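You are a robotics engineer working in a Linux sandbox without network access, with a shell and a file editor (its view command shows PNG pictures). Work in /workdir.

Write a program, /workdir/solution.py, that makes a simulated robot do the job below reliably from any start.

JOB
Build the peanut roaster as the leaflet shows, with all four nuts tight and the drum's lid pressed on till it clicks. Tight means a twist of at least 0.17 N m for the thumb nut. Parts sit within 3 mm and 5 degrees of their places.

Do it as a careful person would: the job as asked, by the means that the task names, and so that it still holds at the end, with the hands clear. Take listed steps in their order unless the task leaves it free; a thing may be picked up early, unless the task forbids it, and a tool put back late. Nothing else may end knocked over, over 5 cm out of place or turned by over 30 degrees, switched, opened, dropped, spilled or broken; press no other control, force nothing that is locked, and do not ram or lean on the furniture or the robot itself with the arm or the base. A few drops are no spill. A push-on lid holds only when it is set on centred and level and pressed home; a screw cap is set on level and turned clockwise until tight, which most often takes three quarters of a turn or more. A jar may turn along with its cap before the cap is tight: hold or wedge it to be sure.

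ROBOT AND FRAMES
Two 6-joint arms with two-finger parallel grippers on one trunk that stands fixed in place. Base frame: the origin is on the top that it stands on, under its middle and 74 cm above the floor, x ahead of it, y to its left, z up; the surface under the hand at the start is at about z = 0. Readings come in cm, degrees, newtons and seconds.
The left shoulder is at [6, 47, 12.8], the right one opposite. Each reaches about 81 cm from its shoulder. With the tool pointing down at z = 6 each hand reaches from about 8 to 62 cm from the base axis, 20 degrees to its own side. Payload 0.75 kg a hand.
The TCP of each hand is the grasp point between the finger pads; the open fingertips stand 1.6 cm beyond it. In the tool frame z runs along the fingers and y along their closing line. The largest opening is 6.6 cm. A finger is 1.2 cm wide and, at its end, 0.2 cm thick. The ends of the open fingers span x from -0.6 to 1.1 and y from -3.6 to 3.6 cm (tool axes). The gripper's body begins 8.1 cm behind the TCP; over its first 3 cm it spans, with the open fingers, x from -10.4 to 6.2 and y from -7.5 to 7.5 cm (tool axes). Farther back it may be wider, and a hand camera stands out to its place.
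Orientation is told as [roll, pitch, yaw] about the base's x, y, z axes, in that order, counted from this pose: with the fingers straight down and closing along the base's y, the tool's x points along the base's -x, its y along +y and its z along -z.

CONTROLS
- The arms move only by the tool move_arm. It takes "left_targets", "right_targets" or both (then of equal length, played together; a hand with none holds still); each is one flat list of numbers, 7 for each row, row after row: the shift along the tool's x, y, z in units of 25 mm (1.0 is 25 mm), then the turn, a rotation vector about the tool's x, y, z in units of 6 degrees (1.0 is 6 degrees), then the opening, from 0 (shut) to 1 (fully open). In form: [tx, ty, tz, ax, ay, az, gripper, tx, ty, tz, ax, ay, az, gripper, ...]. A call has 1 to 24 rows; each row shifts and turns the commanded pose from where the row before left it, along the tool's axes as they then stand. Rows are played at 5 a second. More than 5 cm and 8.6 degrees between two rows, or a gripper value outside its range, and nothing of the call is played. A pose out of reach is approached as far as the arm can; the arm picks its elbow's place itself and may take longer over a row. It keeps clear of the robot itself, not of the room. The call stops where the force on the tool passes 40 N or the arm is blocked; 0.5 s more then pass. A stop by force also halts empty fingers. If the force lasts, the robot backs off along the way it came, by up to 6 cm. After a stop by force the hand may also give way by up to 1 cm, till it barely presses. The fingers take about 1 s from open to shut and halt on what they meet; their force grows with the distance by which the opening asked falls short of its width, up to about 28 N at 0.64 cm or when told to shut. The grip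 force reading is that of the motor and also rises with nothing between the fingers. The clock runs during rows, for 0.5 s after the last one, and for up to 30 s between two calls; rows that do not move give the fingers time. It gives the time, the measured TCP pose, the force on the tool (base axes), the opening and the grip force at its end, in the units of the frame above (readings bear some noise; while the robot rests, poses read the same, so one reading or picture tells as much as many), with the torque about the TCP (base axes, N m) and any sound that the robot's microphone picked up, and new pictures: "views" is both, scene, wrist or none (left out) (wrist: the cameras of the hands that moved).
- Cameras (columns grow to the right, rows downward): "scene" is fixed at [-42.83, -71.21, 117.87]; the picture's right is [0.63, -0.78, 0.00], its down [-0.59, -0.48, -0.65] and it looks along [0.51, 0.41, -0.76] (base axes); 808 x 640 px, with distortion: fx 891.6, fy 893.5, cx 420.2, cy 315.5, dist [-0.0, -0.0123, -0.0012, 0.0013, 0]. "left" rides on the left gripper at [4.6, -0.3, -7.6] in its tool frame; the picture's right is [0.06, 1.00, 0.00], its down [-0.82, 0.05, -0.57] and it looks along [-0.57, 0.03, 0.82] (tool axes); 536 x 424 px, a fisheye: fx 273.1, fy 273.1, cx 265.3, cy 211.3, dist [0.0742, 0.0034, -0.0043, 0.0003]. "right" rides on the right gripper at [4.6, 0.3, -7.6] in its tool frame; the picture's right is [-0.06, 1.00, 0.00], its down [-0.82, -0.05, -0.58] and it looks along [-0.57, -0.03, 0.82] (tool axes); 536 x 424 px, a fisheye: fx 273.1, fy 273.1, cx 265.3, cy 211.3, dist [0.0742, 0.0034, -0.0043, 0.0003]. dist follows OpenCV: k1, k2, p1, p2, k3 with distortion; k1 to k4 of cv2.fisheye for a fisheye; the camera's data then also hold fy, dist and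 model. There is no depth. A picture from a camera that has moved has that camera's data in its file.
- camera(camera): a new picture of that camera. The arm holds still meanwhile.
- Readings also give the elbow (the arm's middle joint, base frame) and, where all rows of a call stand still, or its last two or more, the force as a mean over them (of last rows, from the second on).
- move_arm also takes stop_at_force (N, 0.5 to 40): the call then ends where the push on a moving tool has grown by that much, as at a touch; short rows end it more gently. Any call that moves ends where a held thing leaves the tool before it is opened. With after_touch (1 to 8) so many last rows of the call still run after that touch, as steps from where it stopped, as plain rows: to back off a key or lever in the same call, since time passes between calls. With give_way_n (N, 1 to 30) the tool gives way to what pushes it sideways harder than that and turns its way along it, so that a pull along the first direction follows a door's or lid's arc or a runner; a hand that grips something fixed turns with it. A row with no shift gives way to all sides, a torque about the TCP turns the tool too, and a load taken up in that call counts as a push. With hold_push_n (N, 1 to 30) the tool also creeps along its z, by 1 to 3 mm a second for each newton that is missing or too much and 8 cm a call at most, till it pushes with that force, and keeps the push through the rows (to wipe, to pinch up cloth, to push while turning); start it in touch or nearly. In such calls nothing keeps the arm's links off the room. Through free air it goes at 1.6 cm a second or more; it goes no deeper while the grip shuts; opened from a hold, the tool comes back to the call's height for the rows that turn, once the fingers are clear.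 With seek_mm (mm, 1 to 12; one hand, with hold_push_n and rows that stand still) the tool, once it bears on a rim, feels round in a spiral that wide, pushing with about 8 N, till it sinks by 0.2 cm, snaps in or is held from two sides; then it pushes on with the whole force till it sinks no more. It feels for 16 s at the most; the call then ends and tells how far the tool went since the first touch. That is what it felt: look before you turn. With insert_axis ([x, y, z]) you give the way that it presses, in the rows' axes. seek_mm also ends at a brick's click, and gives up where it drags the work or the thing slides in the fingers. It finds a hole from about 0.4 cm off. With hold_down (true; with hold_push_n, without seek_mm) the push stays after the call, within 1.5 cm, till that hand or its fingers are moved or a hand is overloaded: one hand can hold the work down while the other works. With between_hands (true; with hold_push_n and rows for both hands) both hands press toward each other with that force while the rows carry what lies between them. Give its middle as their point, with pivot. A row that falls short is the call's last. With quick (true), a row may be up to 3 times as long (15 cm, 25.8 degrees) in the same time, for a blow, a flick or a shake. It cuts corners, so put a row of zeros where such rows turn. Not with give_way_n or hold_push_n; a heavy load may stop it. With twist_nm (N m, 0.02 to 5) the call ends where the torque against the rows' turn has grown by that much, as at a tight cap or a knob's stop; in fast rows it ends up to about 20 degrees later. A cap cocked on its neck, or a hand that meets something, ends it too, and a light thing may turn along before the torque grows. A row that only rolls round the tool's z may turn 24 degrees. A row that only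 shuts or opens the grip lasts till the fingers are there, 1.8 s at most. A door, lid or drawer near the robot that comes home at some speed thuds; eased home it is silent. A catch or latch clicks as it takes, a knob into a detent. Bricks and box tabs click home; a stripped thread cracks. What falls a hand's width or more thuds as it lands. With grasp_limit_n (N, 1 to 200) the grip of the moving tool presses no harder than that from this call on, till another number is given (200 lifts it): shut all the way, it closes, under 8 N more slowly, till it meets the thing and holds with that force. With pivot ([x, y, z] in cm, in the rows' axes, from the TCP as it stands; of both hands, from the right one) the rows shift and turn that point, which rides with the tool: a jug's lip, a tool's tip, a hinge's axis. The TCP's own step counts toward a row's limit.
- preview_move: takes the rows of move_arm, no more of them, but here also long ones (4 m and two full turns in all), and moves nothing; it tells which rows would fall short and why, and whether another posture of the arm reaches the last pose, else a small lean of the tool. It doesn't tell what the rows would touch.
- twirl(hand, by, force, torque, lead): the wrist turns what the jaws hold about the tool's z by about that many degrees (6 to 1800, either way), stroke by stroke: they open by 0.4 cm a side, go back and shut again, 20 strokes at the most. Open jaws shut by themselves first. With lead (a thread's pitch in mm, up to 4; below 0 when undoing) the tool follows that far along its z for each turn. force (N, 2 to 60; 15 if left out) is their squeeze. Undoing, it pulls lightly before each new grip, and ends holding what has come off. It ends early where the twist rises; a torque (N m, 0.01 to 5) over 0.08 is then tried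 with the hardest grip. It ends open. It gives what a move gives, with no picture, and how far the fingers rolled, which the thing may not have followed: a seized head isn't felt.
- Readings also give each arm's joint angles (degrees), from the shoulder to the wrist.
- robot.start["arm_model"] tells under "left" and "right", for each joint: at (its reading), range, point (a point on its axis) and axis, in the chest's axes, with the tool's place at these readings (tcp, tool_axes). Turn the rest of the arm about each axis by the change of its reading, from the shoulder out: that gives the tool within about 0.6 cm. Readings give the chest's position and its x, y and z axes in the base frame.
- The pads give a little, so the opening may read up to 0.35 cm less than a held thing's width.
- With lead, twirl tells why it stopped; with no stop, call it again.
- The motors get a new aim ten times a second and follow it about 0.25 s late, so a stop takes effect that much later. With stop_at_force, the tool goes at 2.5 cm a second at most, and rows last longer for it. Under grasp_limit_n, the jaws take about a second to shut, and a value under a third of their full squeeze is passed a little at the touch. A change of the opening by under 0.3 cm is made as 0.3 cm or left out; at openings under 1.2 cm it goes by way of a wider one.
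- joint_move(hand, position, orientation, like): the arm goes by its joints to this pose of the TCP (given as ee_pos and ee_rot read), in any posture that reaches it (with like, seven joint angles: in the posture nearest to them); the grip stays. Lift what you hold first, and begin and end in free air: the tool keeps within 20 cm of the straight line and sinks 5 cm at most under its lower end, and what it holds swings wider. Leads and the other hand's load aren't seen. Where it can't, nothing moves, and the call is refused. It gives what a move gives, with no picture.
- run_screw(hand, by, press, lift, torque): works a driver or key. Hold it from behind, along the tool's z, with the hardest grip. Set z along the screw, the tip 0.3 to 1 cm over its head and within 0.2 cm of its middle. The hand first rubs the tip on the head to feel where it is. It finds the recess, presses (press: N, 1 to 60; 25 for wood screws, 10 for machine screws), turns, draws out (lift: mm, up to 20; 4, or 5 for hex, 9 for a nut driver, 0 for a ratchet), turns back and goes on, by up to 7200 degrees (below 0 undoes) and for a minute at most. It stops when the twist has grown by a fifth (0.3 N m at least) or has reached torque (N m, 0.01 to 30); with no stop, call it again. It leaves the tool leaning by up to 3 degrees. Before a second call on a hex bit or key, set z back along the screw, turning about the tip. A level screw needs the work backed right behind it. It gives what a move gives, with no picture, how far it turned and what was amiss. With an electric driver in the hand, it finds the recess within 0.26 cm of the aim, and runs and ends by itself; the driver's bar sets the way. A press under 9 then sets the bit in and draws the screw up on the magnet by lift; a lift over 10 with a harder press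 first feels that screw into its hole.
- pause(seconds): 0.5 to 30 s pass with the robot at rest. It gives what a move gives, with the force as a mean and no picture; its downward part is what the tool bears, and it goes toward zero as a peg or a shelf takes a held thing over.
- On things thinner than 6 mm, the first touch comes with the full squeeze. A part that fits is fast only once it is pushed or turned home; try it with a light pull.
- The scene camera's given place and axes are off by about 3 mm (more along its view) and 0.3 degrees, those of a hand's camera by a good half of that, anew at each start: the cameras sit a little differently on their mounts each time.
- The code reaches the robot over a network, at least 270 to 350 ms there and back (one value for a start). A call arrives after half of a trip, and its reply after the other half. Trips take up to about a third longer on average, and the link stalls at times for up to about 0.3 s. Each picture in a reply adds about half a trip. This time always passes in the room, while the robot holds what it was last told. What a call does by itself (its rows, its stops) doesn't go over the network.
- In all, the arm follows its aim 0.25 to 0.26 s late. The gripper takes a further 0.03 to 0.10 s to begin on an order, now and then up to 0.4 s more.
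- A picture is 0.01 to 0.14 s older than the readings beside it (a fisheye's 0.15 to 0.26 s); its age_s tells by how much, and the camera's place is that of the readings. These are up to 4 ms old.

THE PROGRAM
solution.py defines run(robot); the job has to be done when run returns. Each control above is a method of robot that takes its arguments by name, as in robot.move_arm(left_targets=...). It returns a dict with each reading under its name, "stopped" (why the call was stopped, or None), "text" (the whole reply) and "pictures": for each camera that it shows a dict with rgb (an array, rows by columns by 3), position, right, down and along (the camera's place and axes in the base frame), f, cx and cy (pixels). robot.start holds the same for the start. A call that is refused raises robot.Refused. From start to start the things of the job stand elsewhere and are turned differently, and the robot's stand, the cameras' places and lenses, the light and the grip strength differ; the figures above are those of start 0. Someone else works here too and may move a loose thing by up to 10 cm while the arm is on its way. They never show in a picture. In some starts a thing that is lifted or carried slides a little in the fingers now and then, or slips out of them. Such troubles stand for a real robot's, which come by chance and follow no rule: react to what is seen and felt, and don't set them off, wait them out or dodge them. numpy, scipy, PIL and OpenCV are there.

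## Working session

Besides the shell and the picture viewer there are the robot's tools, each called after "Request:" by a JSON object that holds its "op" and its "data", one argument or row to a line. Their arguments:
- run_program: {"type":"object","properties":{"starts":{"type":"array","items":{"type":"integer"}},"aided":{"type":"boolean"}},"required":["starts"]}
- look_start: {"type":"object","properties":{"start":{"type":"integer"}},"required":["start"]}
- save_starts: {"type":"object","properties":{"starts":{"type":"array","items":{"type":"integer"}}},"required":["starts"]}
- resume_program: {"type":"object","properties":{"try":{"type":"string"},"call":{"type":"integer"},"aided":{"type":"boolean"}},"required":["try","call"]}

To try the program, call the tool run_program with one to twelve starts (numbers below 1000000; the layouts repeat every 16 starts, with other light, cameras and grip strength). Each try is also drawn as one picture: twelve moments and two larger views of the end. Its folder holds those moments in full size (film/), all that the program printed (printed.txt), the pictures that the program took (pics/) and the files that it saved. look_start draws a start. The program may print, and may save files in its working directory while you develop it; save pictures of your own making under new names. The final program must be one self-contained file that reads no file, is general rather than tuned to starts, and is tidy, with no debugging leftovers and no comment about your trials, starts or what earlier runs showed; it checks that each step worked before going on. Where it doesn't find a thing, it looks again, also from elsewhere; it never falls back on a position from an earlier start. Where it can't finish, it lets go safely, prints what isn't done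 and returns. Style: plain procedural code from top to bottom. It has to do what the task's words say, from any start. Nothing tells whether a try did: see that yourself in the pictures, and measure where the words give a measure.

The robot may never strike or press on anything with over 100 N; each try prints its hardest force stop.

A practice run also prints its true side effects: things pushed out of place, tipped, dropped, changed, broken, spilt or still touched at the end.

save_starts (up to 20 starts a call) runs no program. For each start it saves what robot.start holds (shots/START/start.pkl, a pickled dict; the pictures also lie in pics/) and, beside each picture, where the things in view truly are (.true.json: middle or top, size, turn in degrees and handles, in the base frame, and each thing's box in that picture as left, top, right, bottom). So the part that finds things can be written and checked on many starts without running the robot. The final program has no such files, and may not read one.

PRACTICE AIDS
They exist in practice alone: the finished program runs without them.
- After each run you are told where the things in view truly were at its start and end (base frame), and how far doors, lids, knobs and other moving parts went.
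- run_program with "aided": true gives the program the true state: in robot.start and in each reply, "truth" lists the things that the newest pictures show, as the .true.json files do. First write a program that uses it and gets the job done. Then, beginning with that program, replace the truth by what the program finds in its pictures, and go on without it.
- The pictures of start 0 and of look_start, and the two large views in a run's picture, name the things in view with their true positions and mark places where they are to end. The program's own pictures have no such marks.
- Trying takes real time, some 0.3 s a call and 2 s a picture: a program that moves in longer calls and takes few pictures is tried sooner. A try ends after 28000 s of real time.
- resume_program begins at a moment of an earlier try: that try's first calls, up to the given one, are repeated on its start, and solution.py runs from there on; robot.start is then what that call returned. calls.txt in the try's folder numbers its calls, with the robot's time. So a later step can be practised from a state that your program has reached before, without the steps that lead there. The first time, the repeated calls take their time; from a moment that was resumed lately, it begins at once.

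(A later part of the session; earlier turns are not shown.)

View /workdir/runs/032_start78/film.png

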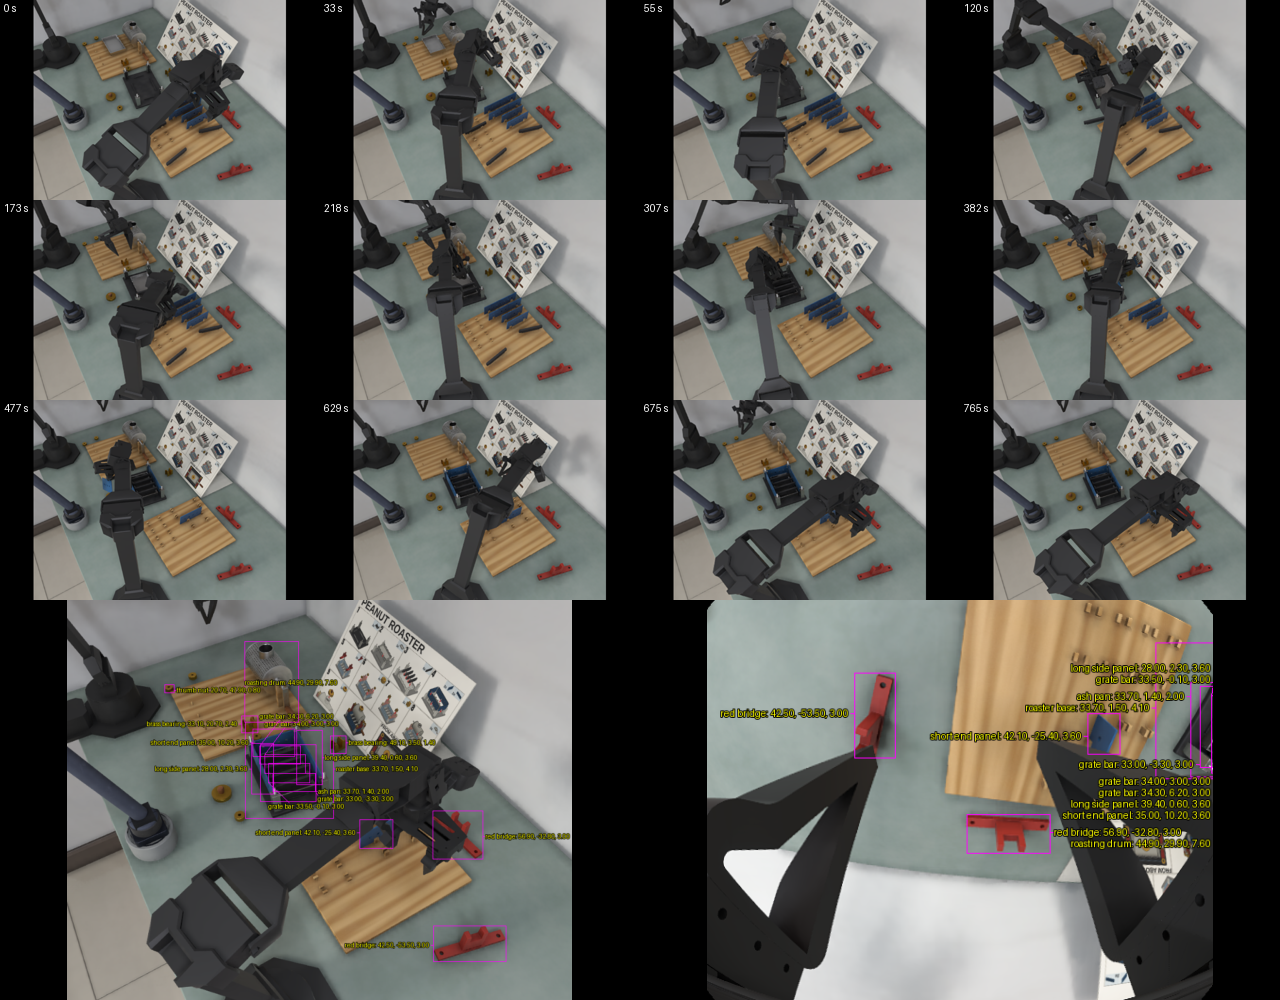

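```bash
cd /workdir && cat src/g_find.py; cat dev/off.py dev/load.py | cut -c1-240
```

```text
# ---------------------------------------------------------------- finding things by colour and outline

COLOURS = {"base": "dark", "bar": "dark", "pan": "steel", "drum": "steel", "long": "blue", "short": "blue", "bridge": "red",
           "bearing": "brass", "nut": "brass", "lid": "brass", "cradle": "wood", "rack": "wood", "leaflet": "paper"}
# Limits of the logarithms of red over green, blue over green and green, counted from those of the table.
HUES = {"dark": (0.035, 0.24, -0.16, 0.14, -9, -0.36), "steel": (0.04, 0.17, -0.12, 0.1, -0.65, 9),
        "blue": (-9, 0.03, 0.12, 9, -9, 9), "red": (0.5, 9, -0.3, 9, -9, 9), "brass": (0.1, 9, -9, -0.54, -9, 9),
        "wood": (0.17, 0.45, -0.52, -0.14, -9, 9), "paper": (0.04, 0.2, -0.15, 0.1, 0.05, 9),
        "table": (-0.1, 0.04, -0.08, 0.06, -0.9, 9)}
FIXTURES, ROUND, PANELS = ("base", "cradle", "rack", "leaflet"), ("nut", "lid"), ("long", "short")
RESTS = {"bar": [np.eye(4), spin(x=90), spin(x=-90), spin(x=180)], "pan": [np.eye(4)],
         "long": [np.eye(4), spin(x=90), spin(x=-90)], "short": [np.eye(4), spin(x=90), spin(x=-90)],
         "bridge": [np.eye(4), spin(x=86), spin(x=-86)], "lid": [np.eye(4), spin(x=135)],
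         "bearing": [np.eye(4), spin(x=180)] + [spin(x=turn) for turn in (-90, 90)] + [spin(y=turn) for turn in (-90, 90)],
         "nut": [spin(x=turn) for turn in range(-135, 181, 45)],
         "drum": [spin(x=roll) for roll in (0, -25, 25, -55, 55)]}
LEANS = {"bar": [spin(x=turn) for turn in (-135, -45, 45, 135)],
         "pan": [spin(x=turn) for turn in (-25, 25, 180)] + [spin(y=-15), spin(y=15)],
         "long": [spin(x=turn) for turn in (-70, -45, -20, 20, 45, 70)],
         "short": [spin(x=turn) for turn in (-70, -45, -20, 20, 45, 70)],
         "bridge": [spin(x=turn) for turn in (-115, -55, -25, 25, 55, 115, 180)], "lid": [spin(x=turn) for turn in (30, 60, 90, 180)],
         "bearing": [spin(*turn * axis) for turn in (-135, -45, 45, 135) for axis in np.eye(3)[:2]], "nut": [],
         "drum": [spin(x=roll) for roll in (-150, -120, -85, 85, 120, 150, 180)]}
# The turns after which a part looks much the same.
FLIPS = {kind: turned_about((0, 0, height), spin(x=180)) for kind, height in (("bar", 1.0), ("nut", 0.975), ("lid", 0.535))}
COUNTS = {"drum": 1, "pan": 1, "long": 2, "short": 2, "bridge": 2, "lid": 1, "bearing": 2, "nut": 4, "bar": 4}
FLOOR = np.stack(np.meshgrid(np.arange(0, 72, 0.5), np.arange(-68, 68, 0.5), 0.0, indexing="ij"), axis=-1)[:, :, 0]
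FOUND, SURE = 0.58, 0.78
TABLE_HUES = {}


def hue_of(view):
    levels = np.log(cv2.GaussianBlur(view["lens"]["rgb"].astype(np.float32), (0, 0), 0.8) + 8)
    return cv2.transform(levels, np.float32([[1, -1, 0], [0, -1, 1], [0, 1, 0]]))


def learn_table_colour(views):
    """Note how one camera shows the table, which fills most of its views."""
    points, samples = FLOOR[20::4, 20:-20:4].reshape(-1, 3), []
    for view in views:
        pixels = pixels_of(view, points)
        x, y = pixels[in_picture(view, pixels, 20) & unhidden(view, points, ())].astype(int).T
        samples.append(hue_of(view)[y, x])
    samples = np.vstack(samples)
    greenish = samples[samples[:, 0] < np.percentile(samples[:, 0], 45)]
    alike = np.abs(samples - np.median(greenish, axis=0))[:, :2].max(axis=1) < 0.04
    TABLE_HUES[views[0]["hand"]] = np.median(samples[alike], axis=0)


def colour_map(view, colour):
    """From 0 to 1, how well each pixel has this colour."""
    if colour not in view.setdefault("colours", {}):
        hue, limits = hue_of(view) - TABLE_HUES[view["hand"]], np.float32(HUES[colour])
        margin = np.minimum(hue - limits[::2], limits[1::2] - hue) / np.float32([0.04, 0.05, 0.25])
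        view["colours"][colour] = (255 * np.clip(0.5 + margin.min(axis=2), 0, 1)).astype(np.uint8)
    return view["colours"][colour] / np.float32(255)


def evidence(view, colour, known):
    """1 where the view shows this colour, -1 where it shows another, 0 where it shows the robot or a known thing."""
    covered = view.setdefault("covered", {})
    if "robot" not in covered:
        robot = view["robot"] + [(ARM_FOOT, shift(*SHOULDERS[hand][:2])) for hand in HANDS]
        covered["robot"] = np.any([grown(silhouette(view, *item), 3) for item in robot], axis=0)
    blind, pans = covered["robot"].copy(), [thing["pose"] for thing in known if thing["kind"] == "pan" and "seat" in thing]
    for thing in known:
        key = thing["pose"].tobytes()
        if COLOURS[thing["kind"]] != "wood":
            if key not in covered:
                outline = grown(silhouette(view, SHAPES[thing["kind"]], thing["pose"]), 2) > 0
                for frame in pans if thing["kind"] == "base" else ():
                    outline &= silhouette(view, SHAPES["pan"], frame) == 0
                outline &= (colour_map(view, COLOURS[thing["kind"]]) > 0.2) | (thing["kind"] in ("leaflet", "drum"))
                covered[key] = np.packbits(outline)
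            blind |= np.unpackbits(covered[key], count=blind.size).reshape(blind.shape) > 0
    return (2 * colour_map(view, colour) - 1) * ~blind


def agreement(views, maps, height):
    """For each place over the floor plan, how far the views agree that it has the colour."""
    sums, weights = 0, 0.7
    for view, colour in zip(views, maps):
        pixels = pixels_of(view, FLOOR + [0, 0, height]).astype(np.float32)
        votes = cv2.remap(colour, pixels, None, cv2.INTER_LINEAR) * in_picture(view, pixels, 12)
        sums, weights = sums + votes, weights + np.abs(votes)
    return sums / weights


def find_table_edge(views):
    """How far to the left the table goes."""
    table = agreement(views, [evidence(view, "table", []) for view in views], 0)[30:-10].mean(axis=0)
    return FLOOR[0, np.argmax(np.cumsum(np.where(FLOOR[0, :, 1] < 50, 1, table))), 1]


def spots(views, maps, known, heights, size, count):
    """The places on the table where a patch of about this size has the colour, the best first."""
    usable = (FLOOR[..., 1] < WORLD["edge"]) & (np.min([norm(FLOOR - SHOULDERS[hand], axis=2) for hand in HANDS], axis=0) < 70)
    usable &= norm(FLOOR, axis=2) > 7
    for leaflet in (thing for thing in known if thing["kind"] == "leaflet"):
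        x, y, _ = np.moveaxis(apply(inv(leaflet["pose"]), FLOOR), 2, 0)
        usable &= (x < -0.5) | (np.abs(y) > 21.5)
    layers = [np.maximum(agreement(views, maps, height), 0) * usable for height in heights]
    layers = [cv2.GaussianBlur(layer, (0, 0), size) - 0.7 * cv2.GaussianBlur(layer, (0, 0), 2.5 * size) for layer in layers]
    best, level, found = np.max(layers, axis=0), np.argmax(layers, axis=0), []
    while len(found) < count and best.max() > 0.03:
        at = np.unravel_index(best.argmax(), best.shape)
        found.append(FLOOR[at] + [0, 0, heights[level[at]]])
        best[norm(FLOOR - FLOOR[at], axis=2) < 1 + min(1.5 * size, 2.5)] = 0
    return found


def best_views(views, place, radius, count):
    """The numbers of the views that show most of a ball round the place."""
    points = place + radius * 0.7 * box(-1, 1, -1, 1, 0, 0.3)
    worth = [np.mean(in_picture(view, pixels_of(view, points), 10) & unhidden(view, points, ())) ** 2
             * view["lens"]["f"] * (view["camera"][2, 3] - place[2]) / np.sum((view["camera"][:3, 3] - place) ** 2) for view in views]
    return [i for i in np.argsort(worth)[::-1][:count] if worth[i] > 0.5]


def colour_fit(views, maps, shape, frame):
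    """How far the colour fills the shape's outline and stops there."""
    sums = np.zeros((2, 2))
    for view, colour in zip(views, maps):
        inside = silhouette(view, shape, frame)
        for row, mask in enumerate((inside, grown(inside, 4) - grown(inside, 1))):
            votes = colour[mask > 0]
            sums[row] += votes.sum(), np.abs(votes).sum() + 0.15 * len(votes) + 1
    return sums[0, 0] / sums[0, 1] - 0.5 * sums[1, 0] / sums[1, 1]


def resting(kind, turn, place, ground):
    """The pose of a thing turned so, with its middle over the place and its lowest point (the drum: its axis) at this height."""
    corners = np.zeros((1, 3)) if kind == "drum" else apply(turn, SHAPES[kind]["corners"])
    x, y, _ = (corners.min(axis=0) + corners.max(axis=0)) / 2
    return shift(place[0] - x, place[1] - y, ground - corners[:, 2].min()) @ turn


def blockers_near(things, place, reach):
    return [(SHAPES[thing["kind"]], thing["pose"]) for thing in things
            if norm(apply(thing["pose"], SHAPES[thing["kind"]]["middle"]) - place) < reach + SHAPES[thing["kind"]]["radius"]]


def squared(kind, frame):
    """The same pose, with a round part turned about its own axis till its x axis lies level."""
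    if kind not in ROUND or abs(frame[2, 2]) > 0.995:
        return frame
    level = unit(np.cross(UP, frame[:3, 2]))
    return pose(frame[:3, 3], np.c_[level, np.cross(frame[:3, 2], level), frame[:3, 2]])


def judge(kind, frame, views, maps, known, spreads=(3, 2, 2, 1.5, 1, 1)):
    """Fit a thing of this kind from a pose near its own, and tell how convincing that is."""
    shape = SHAPES[kind]
    doubt = [1, 1, 0.03, 0.1, 0.1, 5] if kind in FIXTURES else [1, 1, 1, 12, 12, 12]
    fit = fit_shape(views, shape, frame, doubt, blockers_near(known, frame[:3, 3], shape["radius"] + 8), spreads)
    fit["pose"] = squared(kind, fit["pose"])
    sunk = max(0.0, -0.3 - apply(fit["pose"], shape["corners"])[:, 2].min())
    oddness = 0.2 * sunk + 0.04 * (fit["pose"][2, 2] < -0.4)
    return dict(fit, kind=kind, merit=fit["score"] + 0.3 * colour_fit(views, maps, shape, fit["pose"]) - oddness)


def climb(views, maps, shape, frame):
    """Turn and slide the shape step by step as long as it fits the views better."""
    rises = (-0.6, -0.3, 0, 0.3, 0.6)
    best = slide_jointly(views, maps, shape, frame, 1.0, rises)
    for angle in (16, 8, 4):
        for _ in range(4):
            middle = apply(best[1], shape["middle"])
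            turned = [turned_about(middle, spin(*(way * axis))) @ best[1] for axis in best[1][:3, :3].T for way in (-angle, angle)]
            better = max((slide_jointly(views, maps, shape, start, 1.0, rises) for start in turned), key=lambda found: found[0])
            if better[0] <= best[0]:
                break
            best = better
    return best


def search_near(kind, place, views, maps, known, turns, grounds, thorough=False):
    """The likeliest pose of a thing of this kind near the place."""
    shape = SHAPES[kind]
    chosen = best_views(views, place, min(shape["radius"], 8), 10 if kind == "drum" else 6)
    if not chosen:
        return {"merit": -1.0}
    views, maps, rises = [views[i] for i in chosen], [maps[i] for i in chosen], np.array(grounds) - grounds[0]
    rough = [slide_jointly(views[:4], maps, shape, resting(kind, turn, place, grounds[0]), 1 + min(0.45 * shape["radius"], 4), rises)
             for turn in turns]
    fine, twist = [], min(20 / shape["radius"], 5)
    for frame in best_poses(rough, 6):
        turned = [turned_about(apply(frame, shape["middle"]), spin(z=yaw)) @ frame for yaw in (-twist, 0, twist)]
        fine.append(max((slide_jointly(views, maps, shape, start, 1.3, (-0.5, 0, 0.5)) for start in turned), key=lambda found: found[0]))
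    starts = best_poses(fine, 4 if thorough else 3)
    starts += [climb(views[:4], maps, shape, frame)[1] for frame in starts if thorough]
    best = max((judge(kind, frame, views, maps, known) for frame in starts), key=lambda fit: fit["merit"])
    alike = [FLIPS[kind]] if kind in FLIPS else []
    if kind == "drum" and best["merit"] > 0.4:
        alike = [spin(z=yaw) @ spin(x=roll) for yaw in (0, 180) for roll in range(-120, 121, 10)]
    return max([best] + [judge(kind, best["pose"] @ turn, views, maps, known) for turn in alike], key=lambda fit: fit["merit"])


def turns_of(kind, thorough):
    """The ways in which a part may lie."""
    step = 30 if kind in ROUND else 15 if kind == "bearing" else 10
    return [spin(z=yaw) @ rest for rest in RESTS[kind] + LEANS[kind] * thorough for yaw in range(0, 360 if kind == "lid" else 180, step)
            if yaw == 0 or kind not in ROUND or abs(rest[2, 2]) < 0.99]


def find_part(kind, views, known, thorough, tried):
    """The likeliest part of a kind that is none of the known things, or None.

    It is looked for on the table and the boards, and if thorough also leaning or lying on other things.
    """
    maps = [evidence(view, COLOURS[kind], known) for view in views]
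    heights = np.arange(0.5, 13, 1.0) if thorough else (5, 8) if kind == "drum" else (0.5, 2.5, 4.5) if kind in PANELS else (0.8, 1.7, 2.6)
    size = 1.3 if kind == "bar" else 0.6 * SHAPES[kind]["radius"] ** 0.8
    best = {"merit": FOUND - 0.08 * (kind == "drum")}
    for place in spots(views, maps, known, heights, size, 4 if thorough else 10):
        key = (*place, thorough)
        if key not in tried:
            grounds = (4.3, 5.3, 6.5, 7.8) if kind == "drum" else (0, 0.5, 1)
            if thorough:
                grounds = max(place[2] - 3.5, 4.3) + np.arange(5) if kind == "drum" else max(place[2] - 2.5, 0) + np.arange(0, 2.6, 0.5)
            tried[key] = search_near(kind, place, views, maps, known, turns_of(kind, thorough), grounds, thorough)
        if tried[key]["merit"] > best["merit"] and is_apart(tried[key], known):
            best = tried[key]
        if is_sure(best, kind):
            break
    return best if "pose" in best else None


def is_sure(fit, kind):
    return fit["merit"] > SURE - 0.15 * (kind == "drum")


def is_apart(thing, others):
    """Whether the thing does not lie deep in one of the others."""
    shape = SHAPES[thing["kind"]]
    for other in others:
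        points = apply(inv(other["pose"]) @ thing["pose"], shape["skin"])
        margin = 0.15 if COLOURS[other["kind"]] == COLOURS[thing["kind"]] else -0.1
        if np.mean(depth_outside(SHAPES[other["kind"]], points) < margin) > 0.4:
            return False
    return True


def find_board(kind, side, views, known):
    """The wooden board on this side."""
    maps = [evidence(view, "wood", known) for view in views]
    wood = ((agreement(views, maps, 1) > -0.3) * (side * FLOOR[..., 1] > 0)).astype(np.float32)
    offsets, guesses = FLOOR[:101, :101] - FLOOR[50, 50], []
    for yaw in range(-45, 45):
        beyond = (np.abs(apply(spin(z=-yaw), offsets)) - SHAPES[kind]["corners"].max(axis=0))[..., :2].max(axis=2)
        stencil = (np.clip(-2 * beyond, -1, 1) * (np.abs(beyond) < 3)).astype(np.float32)
        merits = cv2.filter2D(wood, -1, stencil, borderType=cv2.BORDER_CONSTANT)
        guesses.append((merits.max(), pose(FLOOR[np.unravel_index(merits.argmax(), merits.shape)]) @ spin(z=yaw)))
    frame = max(guesses, key=lambda guess: guess[0])[1]
    chosen = best_views(views, frame[:3, 3], 10, 8)
    views, maps = [views[i] for i in chosen], [maps[i] for i in chosen]
    return judge(kind, slide_jointly(views, maps, SHAPES[kind], frame, 0.6, [0])[1], views, maps, known)


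def find_leaflet(views, known):
    maps = [evidence(view, "paper", known) for view in views]
    return search_near("leaflet", np.array([60.0, 1, 12]), views, maps, known, [spin(z=yaw) for yaw in range(-20, 21, 4)], [0])


def find_racked_panels(rack, views, known):
    """The panels that stand in the rack's slots."""
    panels = [{"kind": kind, "pose": rack["pose"] @ shift(x, y, 1)} for kind, x, y in RACK_SLOTS]
    for _ in range(2):
        for number, panel in enumerate(panels):
            others = known + panels[:number] + panels[number + 1:]
            near = [views[i] for i in best_views(views, panel["pose"][:3, 3] + 3 * UP, 6, 6)]
            maps = [evidence(view, "blue", others) for view in near]
            blockers = blockers_near(others, panel["pose"][:3, 3], 12)
            frame = slide_jointly(near, maps, SHAPES[panel["kind"]], panel["pose"], 0.6, [0], blockers)[1]
            panels[number] = judge(panel["kind"], frame, near, maps, others)
    return [panel for panel in panels if panel["merit"] > FOUND - 0.08]
import sys,pickle,time,glob,os
sys.path.insert(0,'/workdir/dev')
from util import sheet
for f in ('a_geom','b_models','c_kin','d_see'): exec(open(f'/workdir/src/{f}.py').read())
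np.set_printoptions(suppress=True,linewidth=200,precision=2)
def precise(r,h):
    T=read_tool(r,h);q0=joints_for(h,T);s=[1]*6 if h=='right' else [-1,1,1,-1,1,-1]
    qr=np.delete(r[h+'_joint angles'],2)*s
    def res(q):
        F=joint_frames(h,q);d=pose_step(inv(T)@F[-1])
        return np.r_[d[:3]/0.01,d[3:]/0.1,(F[2][:3,3]-r[h+'_elbow'])/0.03,(q-qr)/0.12]
    return least_squares(res,q0).x
def draw(view,items,scale=2,crop=None,gamma=0.65,blockers=()):
    im=(255*(view['lens']['rgb']/255.)**gamma).astype(np.uint8)
    im=cv2.resize(im,None,fx=scale,fy=scale,interpolation=cv2.INTER_CUBIC)
    allp=[]
    for shape,T,col in items:
        idx=visible_edges(view,shape,T,blockers)
        px=pixels_of(view,apply(T,shape['points'][idx]));allp.append(px)
        for p in (px+0.5)*scale-0.5: cv2.circle(im,(int(round(p[0]*16)),int(round(p[1]*16))),10,col,-1,cv2.LINE_AA,4)
    if crop=='auto':
        a=np.vstack(allp);lo=np.maximum(a.min(0)-12,0);hi=a.max(0)+12;crop=(lo[0],lo[1],hi[0],hi[1])
    if crop is not None: im=im[int(crop[1]*scale):int(crop[3]*scale),int(crop[0]*scale):int(crop[2]*scale)]
    return im
def topview(p,z=0,x=(-10,85),y=(-85,80),k=4,C=None):
    C=camera_pose(p) if C is None else C
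    Y,Xg=np.meshgrid(np.arange(y[1],y[0],-1/k),np.arange(x[1],x[0],-1/k))
    px=project(dict(p,model=p.get('model','pinhole')),apply(inv(C),np.stack([Xg,Y,0*Y+z],-1))).astype(np.float32)
    return cv2.remap(p['rgb'],px,None,cv2.INTER_LINEAR)
exec(open('/workdir/dev/off.py').read())
exec(open('/workdir/src/e_move.py').read());exec(open('/workdir/src/g_find.py').read())
def load_run(name):
    """-> log, list of (call number, camera, picture, reply before)"""
    d=f'/workdir/runs/{name}'
    L=pickle.load(open(d+'/log.pkl','rb'))
    files={c:sorted(glob.glob(f'{d}/pics/*_{c}.png'),key=lambda f:int(os.path.basename(f).split('_')[0])) for c in ('left','right','scene')}
    def rgb(n,c):
        f=files[c].pop(0)
        return cv2.imread(f)[:,:,::-1].copy()
    for c,p in L['start']['pictures'].items(): p['rgb']=rgb(0,c)
    out=[];last=L['start']
    for i,(nm,kw,r) in enumerate(L['calls']):
        if 'time' in r: last=r
        for c,p in (r.get('pictures') or {}).items():
            p['rgb']=rgb(i+1,c);out.append((i+1,c,p,last,r))
    return L,out
class Fake:
    def __init__(s,start): s.start=start
def survey_views(name):
    L,P=load_run(name);connect(Fake(L['start']));V=[]
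    for n,c,p,last,r in P:
        ROBOT['reply']=last;V.append(dict(view_from(None if c=='scene' else c,p),n=n,truth=r.get('truth')))
    return L,V
DEBUG=True
def truth_pose(t):
    return t
KINDS={'roaster base':'base','ash pan':'pan','grate bar':'bar','long side panel':'long','short end panel':'short','red bridge':'bridge','brass bearing':'bearing','roasting drum':'drum','thumb nut':'nut'}
def truth_pose(t):
    k=KINDS[t['name']];yaw=t['yaw']+(90 if k in('bridge','bearing') else 0)
    return k,pose(t['centre'])@spin(z=yaw)@shift(*-SHAPES[k]['middle'])
def calibrated(st):
    L,V=survey_views(f'007_start{st}');B,A,C=pickle.load(open(f'/tmp/cal/{st}.pkl','rb'))
    for h in HANDS: ARMS[h]['mount'],ARMS[h]['errors']=A[h]
    V[-1]['camera']=C
    for v in V: aim_view(v)
    return B,V
def ortho(V,z,x,y,k=8,frame=np.eye(4),best=None):
    Y,X=np.meshgrid(np.arange(y[1],y[0],-1/k),np.arange(x[1],x[0],-1/k));P=apply(frame,np.stack([X,Y,0*Y+z],-1));ims=[];ws=[]
    for v in V:
        if not v['hand']: continue
        px=pixels_of(v,P).astype(np.float32);m=np.zeros((424,536),np.uint8)
        for s,f in v['robot']: m|=silhouette(v,s,f)
        m=cv2.dilate(m,np.ones((9,9),np.uint8))
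        ok=in_picture(v,px,8)&(cv2.remap(m,px,None,cv2.INTER_NEAREST)==0)
        im=cv2.remap(v['lens']['rgb'],px,None,cv2.INTER_CUBIC).astype(np.float32)
        d=v['camera'][:3,3]-P;w=(d[...,2]/norm(d,axis=-1)**2)**6*ok
        ims.append(im);ws.append(w)
    ims=np.array(ims);ws=np.array(ws)
    return ((ims*ws[...,None]).sum(0)/(ws.sum(0)[...,None]+1e-30)).astype(np.uint8)
def grid(im,x,y,k,step=5):
    im=np.ascontiguousarray(im)
    for a in range(int(np.ceil(x[0]/step))*step,int(x[1]),step):
        r=int((x[1]-a)*k);cv2.line(im,(0,r),(8,r),(255,255,0));cv2.putText(im,str(a),(10,r+4),0,0.35,(255,255,0))
    for a in range(int(np.ceil(y[0]/step))*step,int(y[1]),step):
        c=int((y[1]-a)*k);cv2.line(im,(c,0),(c,8),(255,255,0));cv2.putText(im,str(a),(c-8,20),0,0.35,(255,255,0))
    return im
def crop_at(v,P,size,out=360,items=(),gamma=0.8):
    """virtual pinhole view centred on P, world up is up"""
    eye=v['camera'][:3,3];f=unit(P-eye);r=unit(np.cross(f,UP));d=np.cross(f,r);dist=norm(P-eye)
    a=(np.arange(out)-out/2+.5)*size/out;U,W=np.meshgrid(a,a)
    px=pixels_of(v,P+U[...,None]*r+W[...,None]*d).astype(np.float32)
    im=cv2.remap((255*(v['lens']['rgb']/255.)**gamma).astype(np.uint8),px,None,cv2.INTER_CUBIC)
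    for s,T,col in items:
        X=apply(T,s['points'][visible_edges(v,s,T)])-eye
        for p in np.c_[X@r,X@d]/(X@f)[:,None]*dist*out/size+out/2-.5: cv2.circle(im,(int(p[0]*16),int(p[1]*16)),12,col,-1,cv2.LINE_AA,4)
    return im
def seeing(V,P,n=4):
    c=[v for v in V if v['hand'] and in_picture(v,pixels_of(v,P[None]),30)[0] and unhidden(v,P[None],[])[0]]
    return sorted(c,key=lambda v:norm(v['camera'][:3,3]-P))[:n]
COL={'rack':(0,255,0),'cradle':(0,255,0),'leaflet':(0,255,0),'base':(0,255,0),'long':(255,255,0),'short':(0,255,255),'bar':(255,0,255),'drum':(255,0,0)}
def show(V,W,P,size,n=3,out=360):
    P=np.array(P,float);it=[(SHAPES[t['kind']],t['pose'],COL.get(t['kind'],(255,255,255))) for t in W if norm(t['pose'][:3,3]-P)<size]
    return [crop_at(v,P,size,out,it) for v in seeing(V,P,n)]
def world(st): return pickle.load(open(f'/tmp/cal/w{st}.pkl','rb'))
def live(name):
    """views of a live run, with the calibration from its cache"""
    import hashlib
    L,P=load_run(name);connect(Fake(L['start']));s=L['start']
    key=hashlib.md5(repr([list(s["pictures"][c]["position"]) for c in ("scene","left","right")]+[s["pictures"]["scene"]["f"]]).encode()).hexdigest()[:10]
    w,arms,hues=pickle.load(open('/workdir/cache/%s.pkl'%key,'rb'));WORLD.update(w);TABLE_HUES.update(hues)
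    for h in HANDS: ARMS[h].update(arms[h])
    V={}
    for n,c,p,last,r in P:
        ROBOT['reply']=last;V[n]=dict(view_from(None if c=='scene' else c,p),n=n,truth=r.get('truth'))
    return L,V
def tipcrop(V,n,hand,size=7,out=420,items=()):
    v=V[n];T=true_tool(ARMS[hand]['errors'],hand,v['postures'][hand][0]);im=crop_at(v,apply(T,[0.2,0,1]),size,out,items)
    cv2.putText(im,str(n),(5,20),0,0.6,(255,255,0),2);return im
```

```bash
cd /workdir && sed -n '/^def hand_over/,$p' src/i_act.py; cat src/f_survey.py
```

```text
def hand_over(part, plan):
    """Pass a held part to the other hand."""
    giver, taker, grasp = plan["hand"], other_hand(plan["hand"]), plan["taken"]
    goal = joints_to(giver, tool_for(giver, plan["meeting"]))
    make_way(giver, [goal])
    travel(giver, goal)
    grip = ARMS[giver]["held"]["grip"]
    measure_held(giver, [look(giver), look(None)])
    check_slide(giver, grip)
    ARMS[taker]["opening"] = OPEN
    travel(taker, joints_to(taker, part["pose"] @ grasp["frame"] @ shift(z=-6)))
    check_grip(giver)
    given, back = ARMS[giver]["held"], -3 * (part["pose"] @ grasp["frame"])[:3, 2]
    taken = look_at_part(taker, part, [0.5, 0.5, 0.5, 3, 3, 3], 0.8)
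    if not taken:
        measure_held(giver, [look(giver), look(taker)])
    else:
        ARMS[taker]["opening"] = min(grasp["width"] + 2, OPEN)
        taken = reach_for(taker, part, grasp, back) and close_on(taker, part, grasp)
    leaver = giver if taken else taker
    if taken:
        ARMS[giver]["held"] = None
        set_fingers(giver, given["width"] + 1.5)
    move(leaver, line(leaver, tool_now(leaver), tool_now(leaver) @ shift(z=-5)), 1.5, learnt=False)
    check_grip(other_hand(leaver))
    if not taken:
        raise Trouble("the %s hand could not take the %s" % (taker, part["kind"]))


# ---------------------------------------------------------------- looking for lost parts


def watch_poses(hand, centre, elevations, distances):
    """Tool poses from which the hand's camera looks at the centre."""
    cameras = []
    for azimuth in range(0, 360, 20):
        for elevation in elevations:
            for distance in distances:
                facing = shift(*centre) @ spin(z=azimuth) @ spin(y=-elevation) @ shift(x=distance) @ spin(y=-90) @ spin(z=90)
                cameras += [facing @ spin(z=roll) @ spin(x=-14) for roll in range(0, 360, 45)]
    return np.array(cameras) @ inv(ARMS[hand]["mount"])


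def visit(hand, q):
    """Take a free hand to these joint readings; tells whether it got there."""
    try:
        make_way(hand, [q])
        travel(hand, q)
    except Trouble:
        return False
    return True


def views_round(centre, elevations, distances):
    """Look at a place from three sides."""
    views, obstacles, hand = [], surroundings(), min(HANDS, key=lambda hand: norm(SHOULDERS[hand] - centre))
    ARMS[hand]["opening"] = OPEN
    tools = watch_poses(hand, centre, elevations, distances)
    joints, sights = joints_to(hand, tools), unit(centre - (tools @ ARMS[hand]["mount"])[:, :3, 3])
    costs = strain(hand, tools) + sights[:, 2]
    for _ in range(3):
        _, at = cheapest(costs + np.abs(joints - read_joints(hand)).max(axis=1) / 150,
                         lambda number: 0 if clearance(arm_bodies(hand, joints[number]), obstacles, 4) >= 4 else np.inf)
        if at:
            views += [look(hand)] if visit(hand, joints[at]) else []
            costs = costs + 3 * np.exp(-(norm(sights - sights[at], axis=1) / 0.6) ** 2)
    return views


def both_views():
    return [look(hand) for hand in HANDS]


def close_views(part):
    return views_round(middle_of(part), (30, 45, 60), (22, 27)) or both_views()


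def views_all_over():
    """Go through the poses of the survey again, as far as they are free."""
    views = []
    for hand in HANDS:
        ARMS[hand]["opening"] = OPEN
        views += [look(hand) for q in SURVEY * SIGNS[hand] if clearance(arm_bodies(hand, q), surroundings(), 2) >= 2 and visit(hand, q)]
        visit(hand, PARK * SIGNS[hand])
    return views


def best_find(kind, views, known, likely=None):
    """The likeliest part of this kind that the views and the scene camera show besides the known things, or None."""
    views = views + [look(None)]
    found = [] if likely is None else [judge(kind, likely, views, [evidence(view, COLOURS[kind], known) for view in views], known)]
    found = [fit for fit in found if fit["merit"] > FOUND and is_apart(fit, known)]
    for thorough in (False, True):
        if not thorough or not any(is_sure(fit, kind) for fit in found):
            found += filter(None, [find_part(kind, views, known, thorough, {})])
    return max(found, key=lambda fit: fit["merit"], default=None)


def look_near(part, known):
    """Look round the place where a part is thought to be; gives what is found, or None."""
    kind, views, found = part["kind"], [], None
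    centre = middle_of(part) * [1, 1, 0] + 2 * UP
    for elevations, distances in (((50, 65, 80), (25, 30)), ((40, 55, 70), (22, 27, 34))):
        views += views_round(centre, elevations, distances)
        found = best_find(kind, views, known, part["pose"]) or found
        if found and is_sure(found, kind) and norm(middle_of(found) - centre) < 12:
            break
        centre = middle_of(found) if found else centre + [0.5, 0.5, 1]
    return found


def seek(part):
    """Look for a lost part near its last place; all over the table too, where it does not show clearly or has often been missed."""
    kind = part["kind"]
    found = look_near(part, known_but()) if part["lost"] == "near" else None
    if not found or not is_sure(found, kind) or len(part.get("misses", [])) % 4 == 3:
        known = known_but() + [found] * bool(found)
        other = best_find(kind, views_all_over(), known)
        other = other and (look_near(other, known) or other)
        if other and (not found or is_sure(other, kind) or other["merit"] > found["merit"] + 0.04):
            found = other
    note("FOUND", kind, *((found["merit"], found["pose"][:3, 3], "tilt", angle_between(found["pose"][:3, 2], UP), truth_miss(found)) if found else ("nothing",)))
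    part.update({"pose": found["pose"], "lost": None} if found else {"lost": "anywhere"})


def find_lost(kind):
    """Look for the lost parts of a kind; all over the table only when no other is at hand."""
    for where in ("near", "anywhere"):
        for part in WORLD["things"]:
            if part["kind"] == kind and part.get("lost") == where and (where == "near" or not loose_parts(kind)):
                seek(part)
    if not loose_parts(kind):
        raise Trouble("no %s is to be seen" % kind)


# ---------------------------------------------------------------- measuring at the roaster

ON_TABLE = (1, 1, 0.003, 0.01, 0.01, 3)
LOOSELY = (0.3, 0.3, 0.3, 3, 3, 3)
HOVER = 1.0
HOSTS = {"bar": "pan", "bearing": "bridge", "drum": "bearing", "lid": "drum"}


def mounted():
    return [thing for thing in WORLD["things"] if "seat" in thing and not holder_of(thing)]


def post_watcher(holder, part, frame, ways):
    """Put the free hand where its camera sees the part at this pose and stays clear of the holder at the joint readings ways."""
    hand, shape = other_hand(holder), SHAPES[part["kind"]]
    points = apply(frame, shape["skin"][::max(1, len(shape["skin"]) // 60)])
    points = np.vstack([points, points - ENTRY[part["kind"]] * 0.3 * UP - UP * HOVER])
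    centre, tool = points.mean(axis=0), true_tool(ARMS[holder]["errors"], holder, ways[0])
    ARMS[hand]["opening"] = OPEN
    tools = np.vstack([watch_poses(hand, centre, (25, 40, 55), (19, 24, 30)), [tool_now(hand)]])
    joints, eyes = joints_to(hand, tools), (tools @ ARMS[hand]["mount"])[:, :3, 3]
    sight = unit(centre - eyes)
    costs = 0.3 * strain(hand, tools) + norm(centre - eyes, axis=1) / 10
    costs -= np.minimum(np.abs(sight @ tool[:3, int(part["kind"] != "nut")]), 0.7)
    costs += np.minimum(np.abs(joints - joints[-1]).max(axis=1) / 60, 0.5) + np.abs(joints - joints[-1]).max(axis=1) / 300
    near, arm = surroundings(), [each for q in ways + [read_joints(holder)] for each in arm_bodies(holder, q)]
    hiding = finger_frames(tool, ARMS[holder]["held"]["width"]) + [(PALM, tool)] + blockers_near(mounted(), centre, 10)

    def hindrance(number):
        view = {"camera": tools[number] @ ARMS[hand]["mount"], "robot": finger_frames(tools[number], OPEN), **ARMS[hand]["optics"]}
        shown = np.mean(in_picture(view, pixels_of(view, points), 25) & unhidden(view, points, hiding))
        bodies = arm_bodies(hand, joints[number])
        return 4 * (1 - shown) if shown > 0.1 and clearance(bodies, near, 2.5) >= 2.5 and clearance(bodies, arm, 3) >= 3 else np.inf

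    for _ in range(3):
        _, at = cheapest(costs, hindrance, slack=0.9)
        if not at:
            break
        try:
            if at[0] < len(tools) - 1:
                travel(hand, joints[at])
            return True
        except Trouble:
            costs[np.abs(joints - joints[at]).max(axis=1) < 25] = np.inf
    return False


def roaster_shape():
    """The base and all that is fixed on it."""
    return joined([(SHAPES[thing["kind"]], thing["seat"]) for thing in mounted() if thing["kind"] not in ("drum", "lid")])


def place_roaster(frame):
    for thing in mounted():
        thing["pose"] = frame @ thing["seat"]


def look_for_roaster(views, blockers):
    """Search a wider space for the roaster, with the scene camera too; gives its likeliest pose."""
    whole, before, views = roaster_shape(), base()["pose"], [look(None)] + views
    found = [slide_jointly(views[:1], [None], whole, before @ spin(z=yaw), 11, [0], blockers) for yaw in range(-45, 46, 3)]
    starts = [slide_jointly(views, [None] * len(views), whole, frame, 1.2, [0], blockers)[1] for frame in best_poses(found, 4)]
    return best_fit(views, whole, starts, ON_TABLE, blockers)["pose"]


def register(views, blockers):
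    """Find the roaster in the views, and set their cameras right by it; tells whether it has been moved."""
    whole, before = roaster_shape(), base()["pose"]
    blockers = blockers + [(SHAPES[thing["kind"]], thing["pose"]) for thing in mounted() if thing["kind"] in ("drum", "lid")]
    starts = [before, slide_jointly(views, [None] * len(views), whole, before, 1.2, [0], blockers)[1]]
    fit = best_fit(views, whole, starts[int(norm(starts[0] - starts[1]) < 0.2):], ON_TABLE, blockers, spreads=(4, 3, 2, 1.5))
    note("base", fit["score"], pose_step(inv(before) @ fit["pose"])[[0, 1, 5]])
    if fit["score"] < 0.45:
        wide = fit_shape(views, whole, look_for_roaster(views, blockers), ON_TABLE, blockers, (4, 3, 2, 1.5))
        note("WIDE", wide["score"], pose_step(inv(before) @ wide["pose"])[[0, 1, 5]])
        fit = wide if wide["score"] > fit["score"] + 0.04 else fit
    place_roaster(fit["pose"])
    for view in views:
        own = fit_shape([view], whole, fit["pose"], [0.15, 0.15, 0.15, 0.25, 0.25, 0.25], blockers, (3, 2, 1.5, 1, 1, 1))
        note("  cam", view["hand"], own["score"], round(own["length"]), pose_step(inv(fit["pose"]) @ own["pose"]))
        view["camera"] = fit["pose"] @ inv(own["pose"]) @ view["camera"]
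    change = pose_step(inv(before) @ fit["pose"])
    return norm(change[:2]) > 2 or abs(change[5]) > 8


def measure_held(hand, views, doubtful=True):
    """Find how the part lies in the fingers; if doubtful, it may also have swung far or be upside down."""
    held, tool = ARMS[hand]["held"], tool_now(hand)
    part, expected, tip = held["part"], tool @ held["grip"], tool @ shift(0.35, 0, 1)
    shape, blockers = SHAPES[part["kind"]], blockers_near(known_but(part), expected[:3, 3], 12)
    maps = [evidence(view, COLOURS[part["kind"]], known_but(part)) for view in views]
    edge_on = part["kind"] in PANELS and all(view["hand"] != other_hand(hand) for view in views)

    def fit_from(starts, prior, looseness=1.0):
        return best_fit(views, shape, starts, looseness * np.array([0.6, 0.2, 0.6, 1, 10, 1]), blockers, axes=tool[:3, :3], prior=prior)

    def swung(angles, reach):
        frames = [tip @ spin(y=angle) @ inv(tip) @ expected for angle in angles]
        slid = [slide_jointly(views, maps, shape, frame, reach, np.linspace(-reach, reach, 5), blockers) for frame in frames]
        return [shift(*tool[:3, 1] * (tool[:3, 1] @ (expected - frame)[:3, 3])) @ frame for frame in best_poses(slid, 2)]

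    steady = fit_from([expected], expected, 0.1 if edge_on else 1.0)
    slid = fit_from(swung((0, -5, 5, -10, 10, -18, 18, -30, 30), 0.65), expected)
    fit = slid if slid["score"] > steady["score"] + (0.1 if edge_on else 0.03) else steady
    others = [fit_from([start], start) for start in swung(range(-96, 97, 6), 1.3)] if doubtful and fit["score"] < 0.42 else []
    if doubtful and part["kind"] in FLIPS and not (part["kind"] == "lid" and held["final"]):
        others.append(fit_from([fit["pose"] @ FLIPS[part["kind"]]], fit["pose"] @ FLIPS[part["kind"]]))
    note("held", part["kind"], fit["score"], round(fit["length"]), "grip change", pose_step(inv(tip) @ fit["pose"] @ inv(expected) @ tip), np.array([o["score"] for o in others]))
    fit = max([dict(fit, score=fit["score"] + 0.07)] + others, key=lambda fit: fit["score"])
    held["grip"], part["pose"] = inv(tool) @ fit["pose"], fit["pose"]


def refit(views, thing, doubt=(0.2, 0.2, 0.2, 2, 2, 2), start=None, spread=2):
    """Measure a thing on the roaster anew."""
    blockers = blockers_near(known_but(thing), thing["pose"][:3, 3], 12)
    return fit_shape(views, SHAPES[thing["kind"]], thing["pose"] if start is None else start, doubt, blockers, (spread, 2, 1.5, 1, 1, 1))


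def seat_now(kind, seat, views):
    """Where a part of this kind is to go, by the thing that takes it."""
    wanted = base()["pose"] @ seat
    if kind == "lid":
        fit_drum(views)
    hosts = [thing for thing in mounted() if thing["kind"] == HOSTS.get(kind, "base")]
    hosts = hosts if kind == "drum" else sorted(hosts, key=lambda thing: norm(thing["pose"][:3, 3] - wanted[:3, 3]))[:1]
    frames = [refit(views, host)["pose"] @ inv(host.get("meant", np.eye(4))) @ seat for host in hosts]
    if kind == "drum":
        ends = [apply(frame, apply(inv(seat) @ host["meant"], [0, 0, 1.33])) for frame, host in zip(frames, hosts)]
        return pose(np.mean(ends, axis=0), wanted[:3, :3]) @ spin(z=wrap(heading(ends[0] - ends[1]) - heading(wanted[:3, 0]), 180))
    return frames[0] if kind == "lid" else pose(frames[0][:3, 3]) @ spin(z=heading(frames[0][:3, 0]))


def nearest_target(kind, seat, frame):
    """The pose in the seat that takes the least turn from this one."""
    if kind in ROUND:
        swing = np.cross(frame[:3, 2], seat[:3, 2])
        return pose(seat[:3, 3], spin(*np.degrees(np.arcsin(norm(swing))) * unit(swing))[:3, :3] @ frame[:3, :3])
    return max(targets_for(kind, seat), key=lambda target: np.trace(target[:3, :3].T @ frame[:3, :3]))


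def miss_from(target, frame):
    """How a pose lies from the target: along it, across it and above it, and turned about these directions."""
    level = pose(target[:3, 3]) @ spin(z=heading(target[:3, 0]))
    return pose_step(inv(level) @ frame @ inv(target) @ level)


def observe(hand, seat, watched, doubtful=False):
    """Look at the held part and its seat; gives the pose that the part is to have."""
    part = ARMS[hand]["held"]["part"]
    carried_along()
    views = [look(each) for each in (hand, other_hand(hand))[:1 + watched]]
    if register(views, [(SHAPES[part["kind"]], part["pose"])]):
        raise Trouble("the roaster has been moved")
    measure_held(hand, views, doubtful)
    target = nearest_target(part["kind"], seat_now(part["kind"], seat, views), part["pose"])
    note("  off", miss_from(target, part["pose"]))
    return target


# ---------------------------------------------------------------- finding the base and calibrating the arms

ARM_DOUBT = np.array([1, 0.7, 0.7, 3, 2, 3, 0.35, 0.35, 0.15, 0.3, 0.4, 0.3, 0.04, 0.04, 0.06, 0.2, 0.2, 0.2])
SCENE_DOUBT = np.array([0.3, 0.3, 0.6, 0.3, 0.3, 0.3])
SIGHTING_NOISE = np.array([0.03, 0.03, 0.04, 0.15, 0.15, 0.1])


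def best_fit(views, shape, frames, doubt, blockers=(), **options):
    return max((fit_shape(views, shape, frame, doubt, blockers, **options) for frame in frames), key=lambda fit: fit["score"])


def best_poses(found, count):
    """The poses of the best so many pairs of a merit and a pose."""
    return [frame for _, frame in sorted(found, key=lambda pair: -pair[0])[:count]]


def calibrate_mount(hand, views):
    """Find where the hand's camera sits from how it sees the open fingers."""
    told = ARMS[hand]["told mount"]
    views = [dict(view, camera=told, robot=[]) for view in views]
    slid = best_poses([slide_shape(view, OPEN_TIPS, np.eye(4), 14) for view in views[:4]], 1)[0]
    tip = np.array([0.4, 0, 1.0])
    starts = [shift(*(apply(slid, tip) - tip + depth * unit(tip - told[:3, 3]))) for depth in (-0.3, 0, 0.3)]
    fit = best_fit(views[::2], OPEN_TIPS, starts, [0.25] * 3 + [0.25] * 3, prior=np.eye(4))
    ARMS[hand]["mount"] = inv(fit["pose"]) @ told


def search_base(scene):
    """The base's likeliest pose on the table in front of the robot."""
    dark, eye = evidence(scene, "dark", []), scene["camera"][:3, 3]
    found = [slide_shape(scene, SHAPES["base"], shift(33, 0) @ spin(z=yaw), 90, 3 * dark) for yaw in range(-180, 0, 4)]
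    starts = []
    for frame in best_poses(found, 6):
        place = eye + (frame[:3, 3] - eye) * eye[2] / (eye[2] - frame[2, 3])
        starts.append(slide_shape(scene, SHAPES["base"], pose(place) @ spin(z=heading(frame[:3, 0])), 8, dark)[1])
    return best_fit([scene], SHAPES["base"], starts, [2, 2, 0.3, 0.3, 0.3, 5])


def sight_base(view, frame, reach):
    """How the view shows the base, where it may be off by reach pixels."""
    shape, starts = SHAPES["base"], [frame]
    if reach:
        roll = view["camera"][:3, 2] * (1 if view["hand"] else 0)
        turned = [pose(frame[:3, 3]) @ spin(*(angle * roll)) @ pose(turn=frame[:3, :3]) for angle in (-6, -3, 0, 3, 6)]
        starts = best_poses([slide_shape(view, shape, start, reach) for start in turned], 2)
    fit = best_fit([view], shape, starts, [2, 2, 2, 4, 4, 4])
    spread = inv(fit["information"] + 1e-2 * np.eye(6)) + np.diag(SIGHTING_NOISE ** 2)
    return dict(fit, view=view, seen=inv(view["camera"]) @ fit["pose"], weight=np.linalg.cholesky(inv(spread)).T)


def solve_errors(sightings, start, told_scene):
    """The arms' errors, the scene camera's pose and the base's pose that explain the sightings best."""
    def unpack(x):
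        errors = {hand: arm_errors(hand, x[18 * i:18 * i + 18] * ARM_DOUBT) for i, hand in enumerate(HANDS)}
        return errors, told_scene @ step_pose(x[36:42] * SCENE_DOUBT), start @ shift(*x[42:44]) @ spin(z=x[44])

    def misses(x):
        errors, scene, frame = unpack(x)
        rows = []
        for sighting in sightings:
            hand = sighting["view"]["hand"]
            camera = true_tool(errors[hand], hand, sighting["view"]["postures"][hand][0]) @ ARMS[hand]["mount"] if hand else scene
            miss = sighting["weight"] @ pose_step(inv(camera @ sighting["seen"]) @ frame)
            rows.append(miss / (1 + miss @ miss / 25) ** 0.35)
        return np.concatenate(rows + [x[:42]])

    solution = least_squares(misses, np.zeros(45), max_nfev=15, ftol=1e-3)
    return unpack(solution.x)


def calibrate(views, scene):
    """Find the base, and from its pictures how far the arms and cameras are from where they are read; gives its pose, or None."""
    for hand in HANDS:
        calibrate_mount(hand, [view for view in views if view["hand"] == hand])
    learn_table_colour([scene])
    found, told_scene = search_base(scene), scene["camera"]
    frame = pose([*found["pose"][:2, 3], 0]) @ spin(z=wrap(heading(found["pose"][:3, 0]) + 90, 180) - 90)
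    for reach in (40, 0):
        near = [aim_view(view) for view in views if norm(view["camera"][:2, 3] - frame[:2, 3]) < 30] + [scene]
        sightings = [sight_base(view, frame, reach) for view in near]
        sightings = [sighting for sighting in sightings if sighting["length"] > 300]
        errors, scene["camera"], frame = solve_errors(sightings, frame, told_scene)
        for hand in HANDS:
            ARMS[hand]["errors"] = errors[hand]
    if len(sightings) < 5 or np.median([sighting["score"] for sighting in sightings]) < 0.3:
        for hand in HANDS:
            ARMS[hand]["errors"] = arm_errors(hand, np.zeros(18))
        return None
    WORLD["scene"] = scene["camera"]
    for view in views + [scene]:
        aim_view(view)
    for hand in HANDS:
        learn_table_colour([view for view in views if view["hand"] == hand])
    return frame
```

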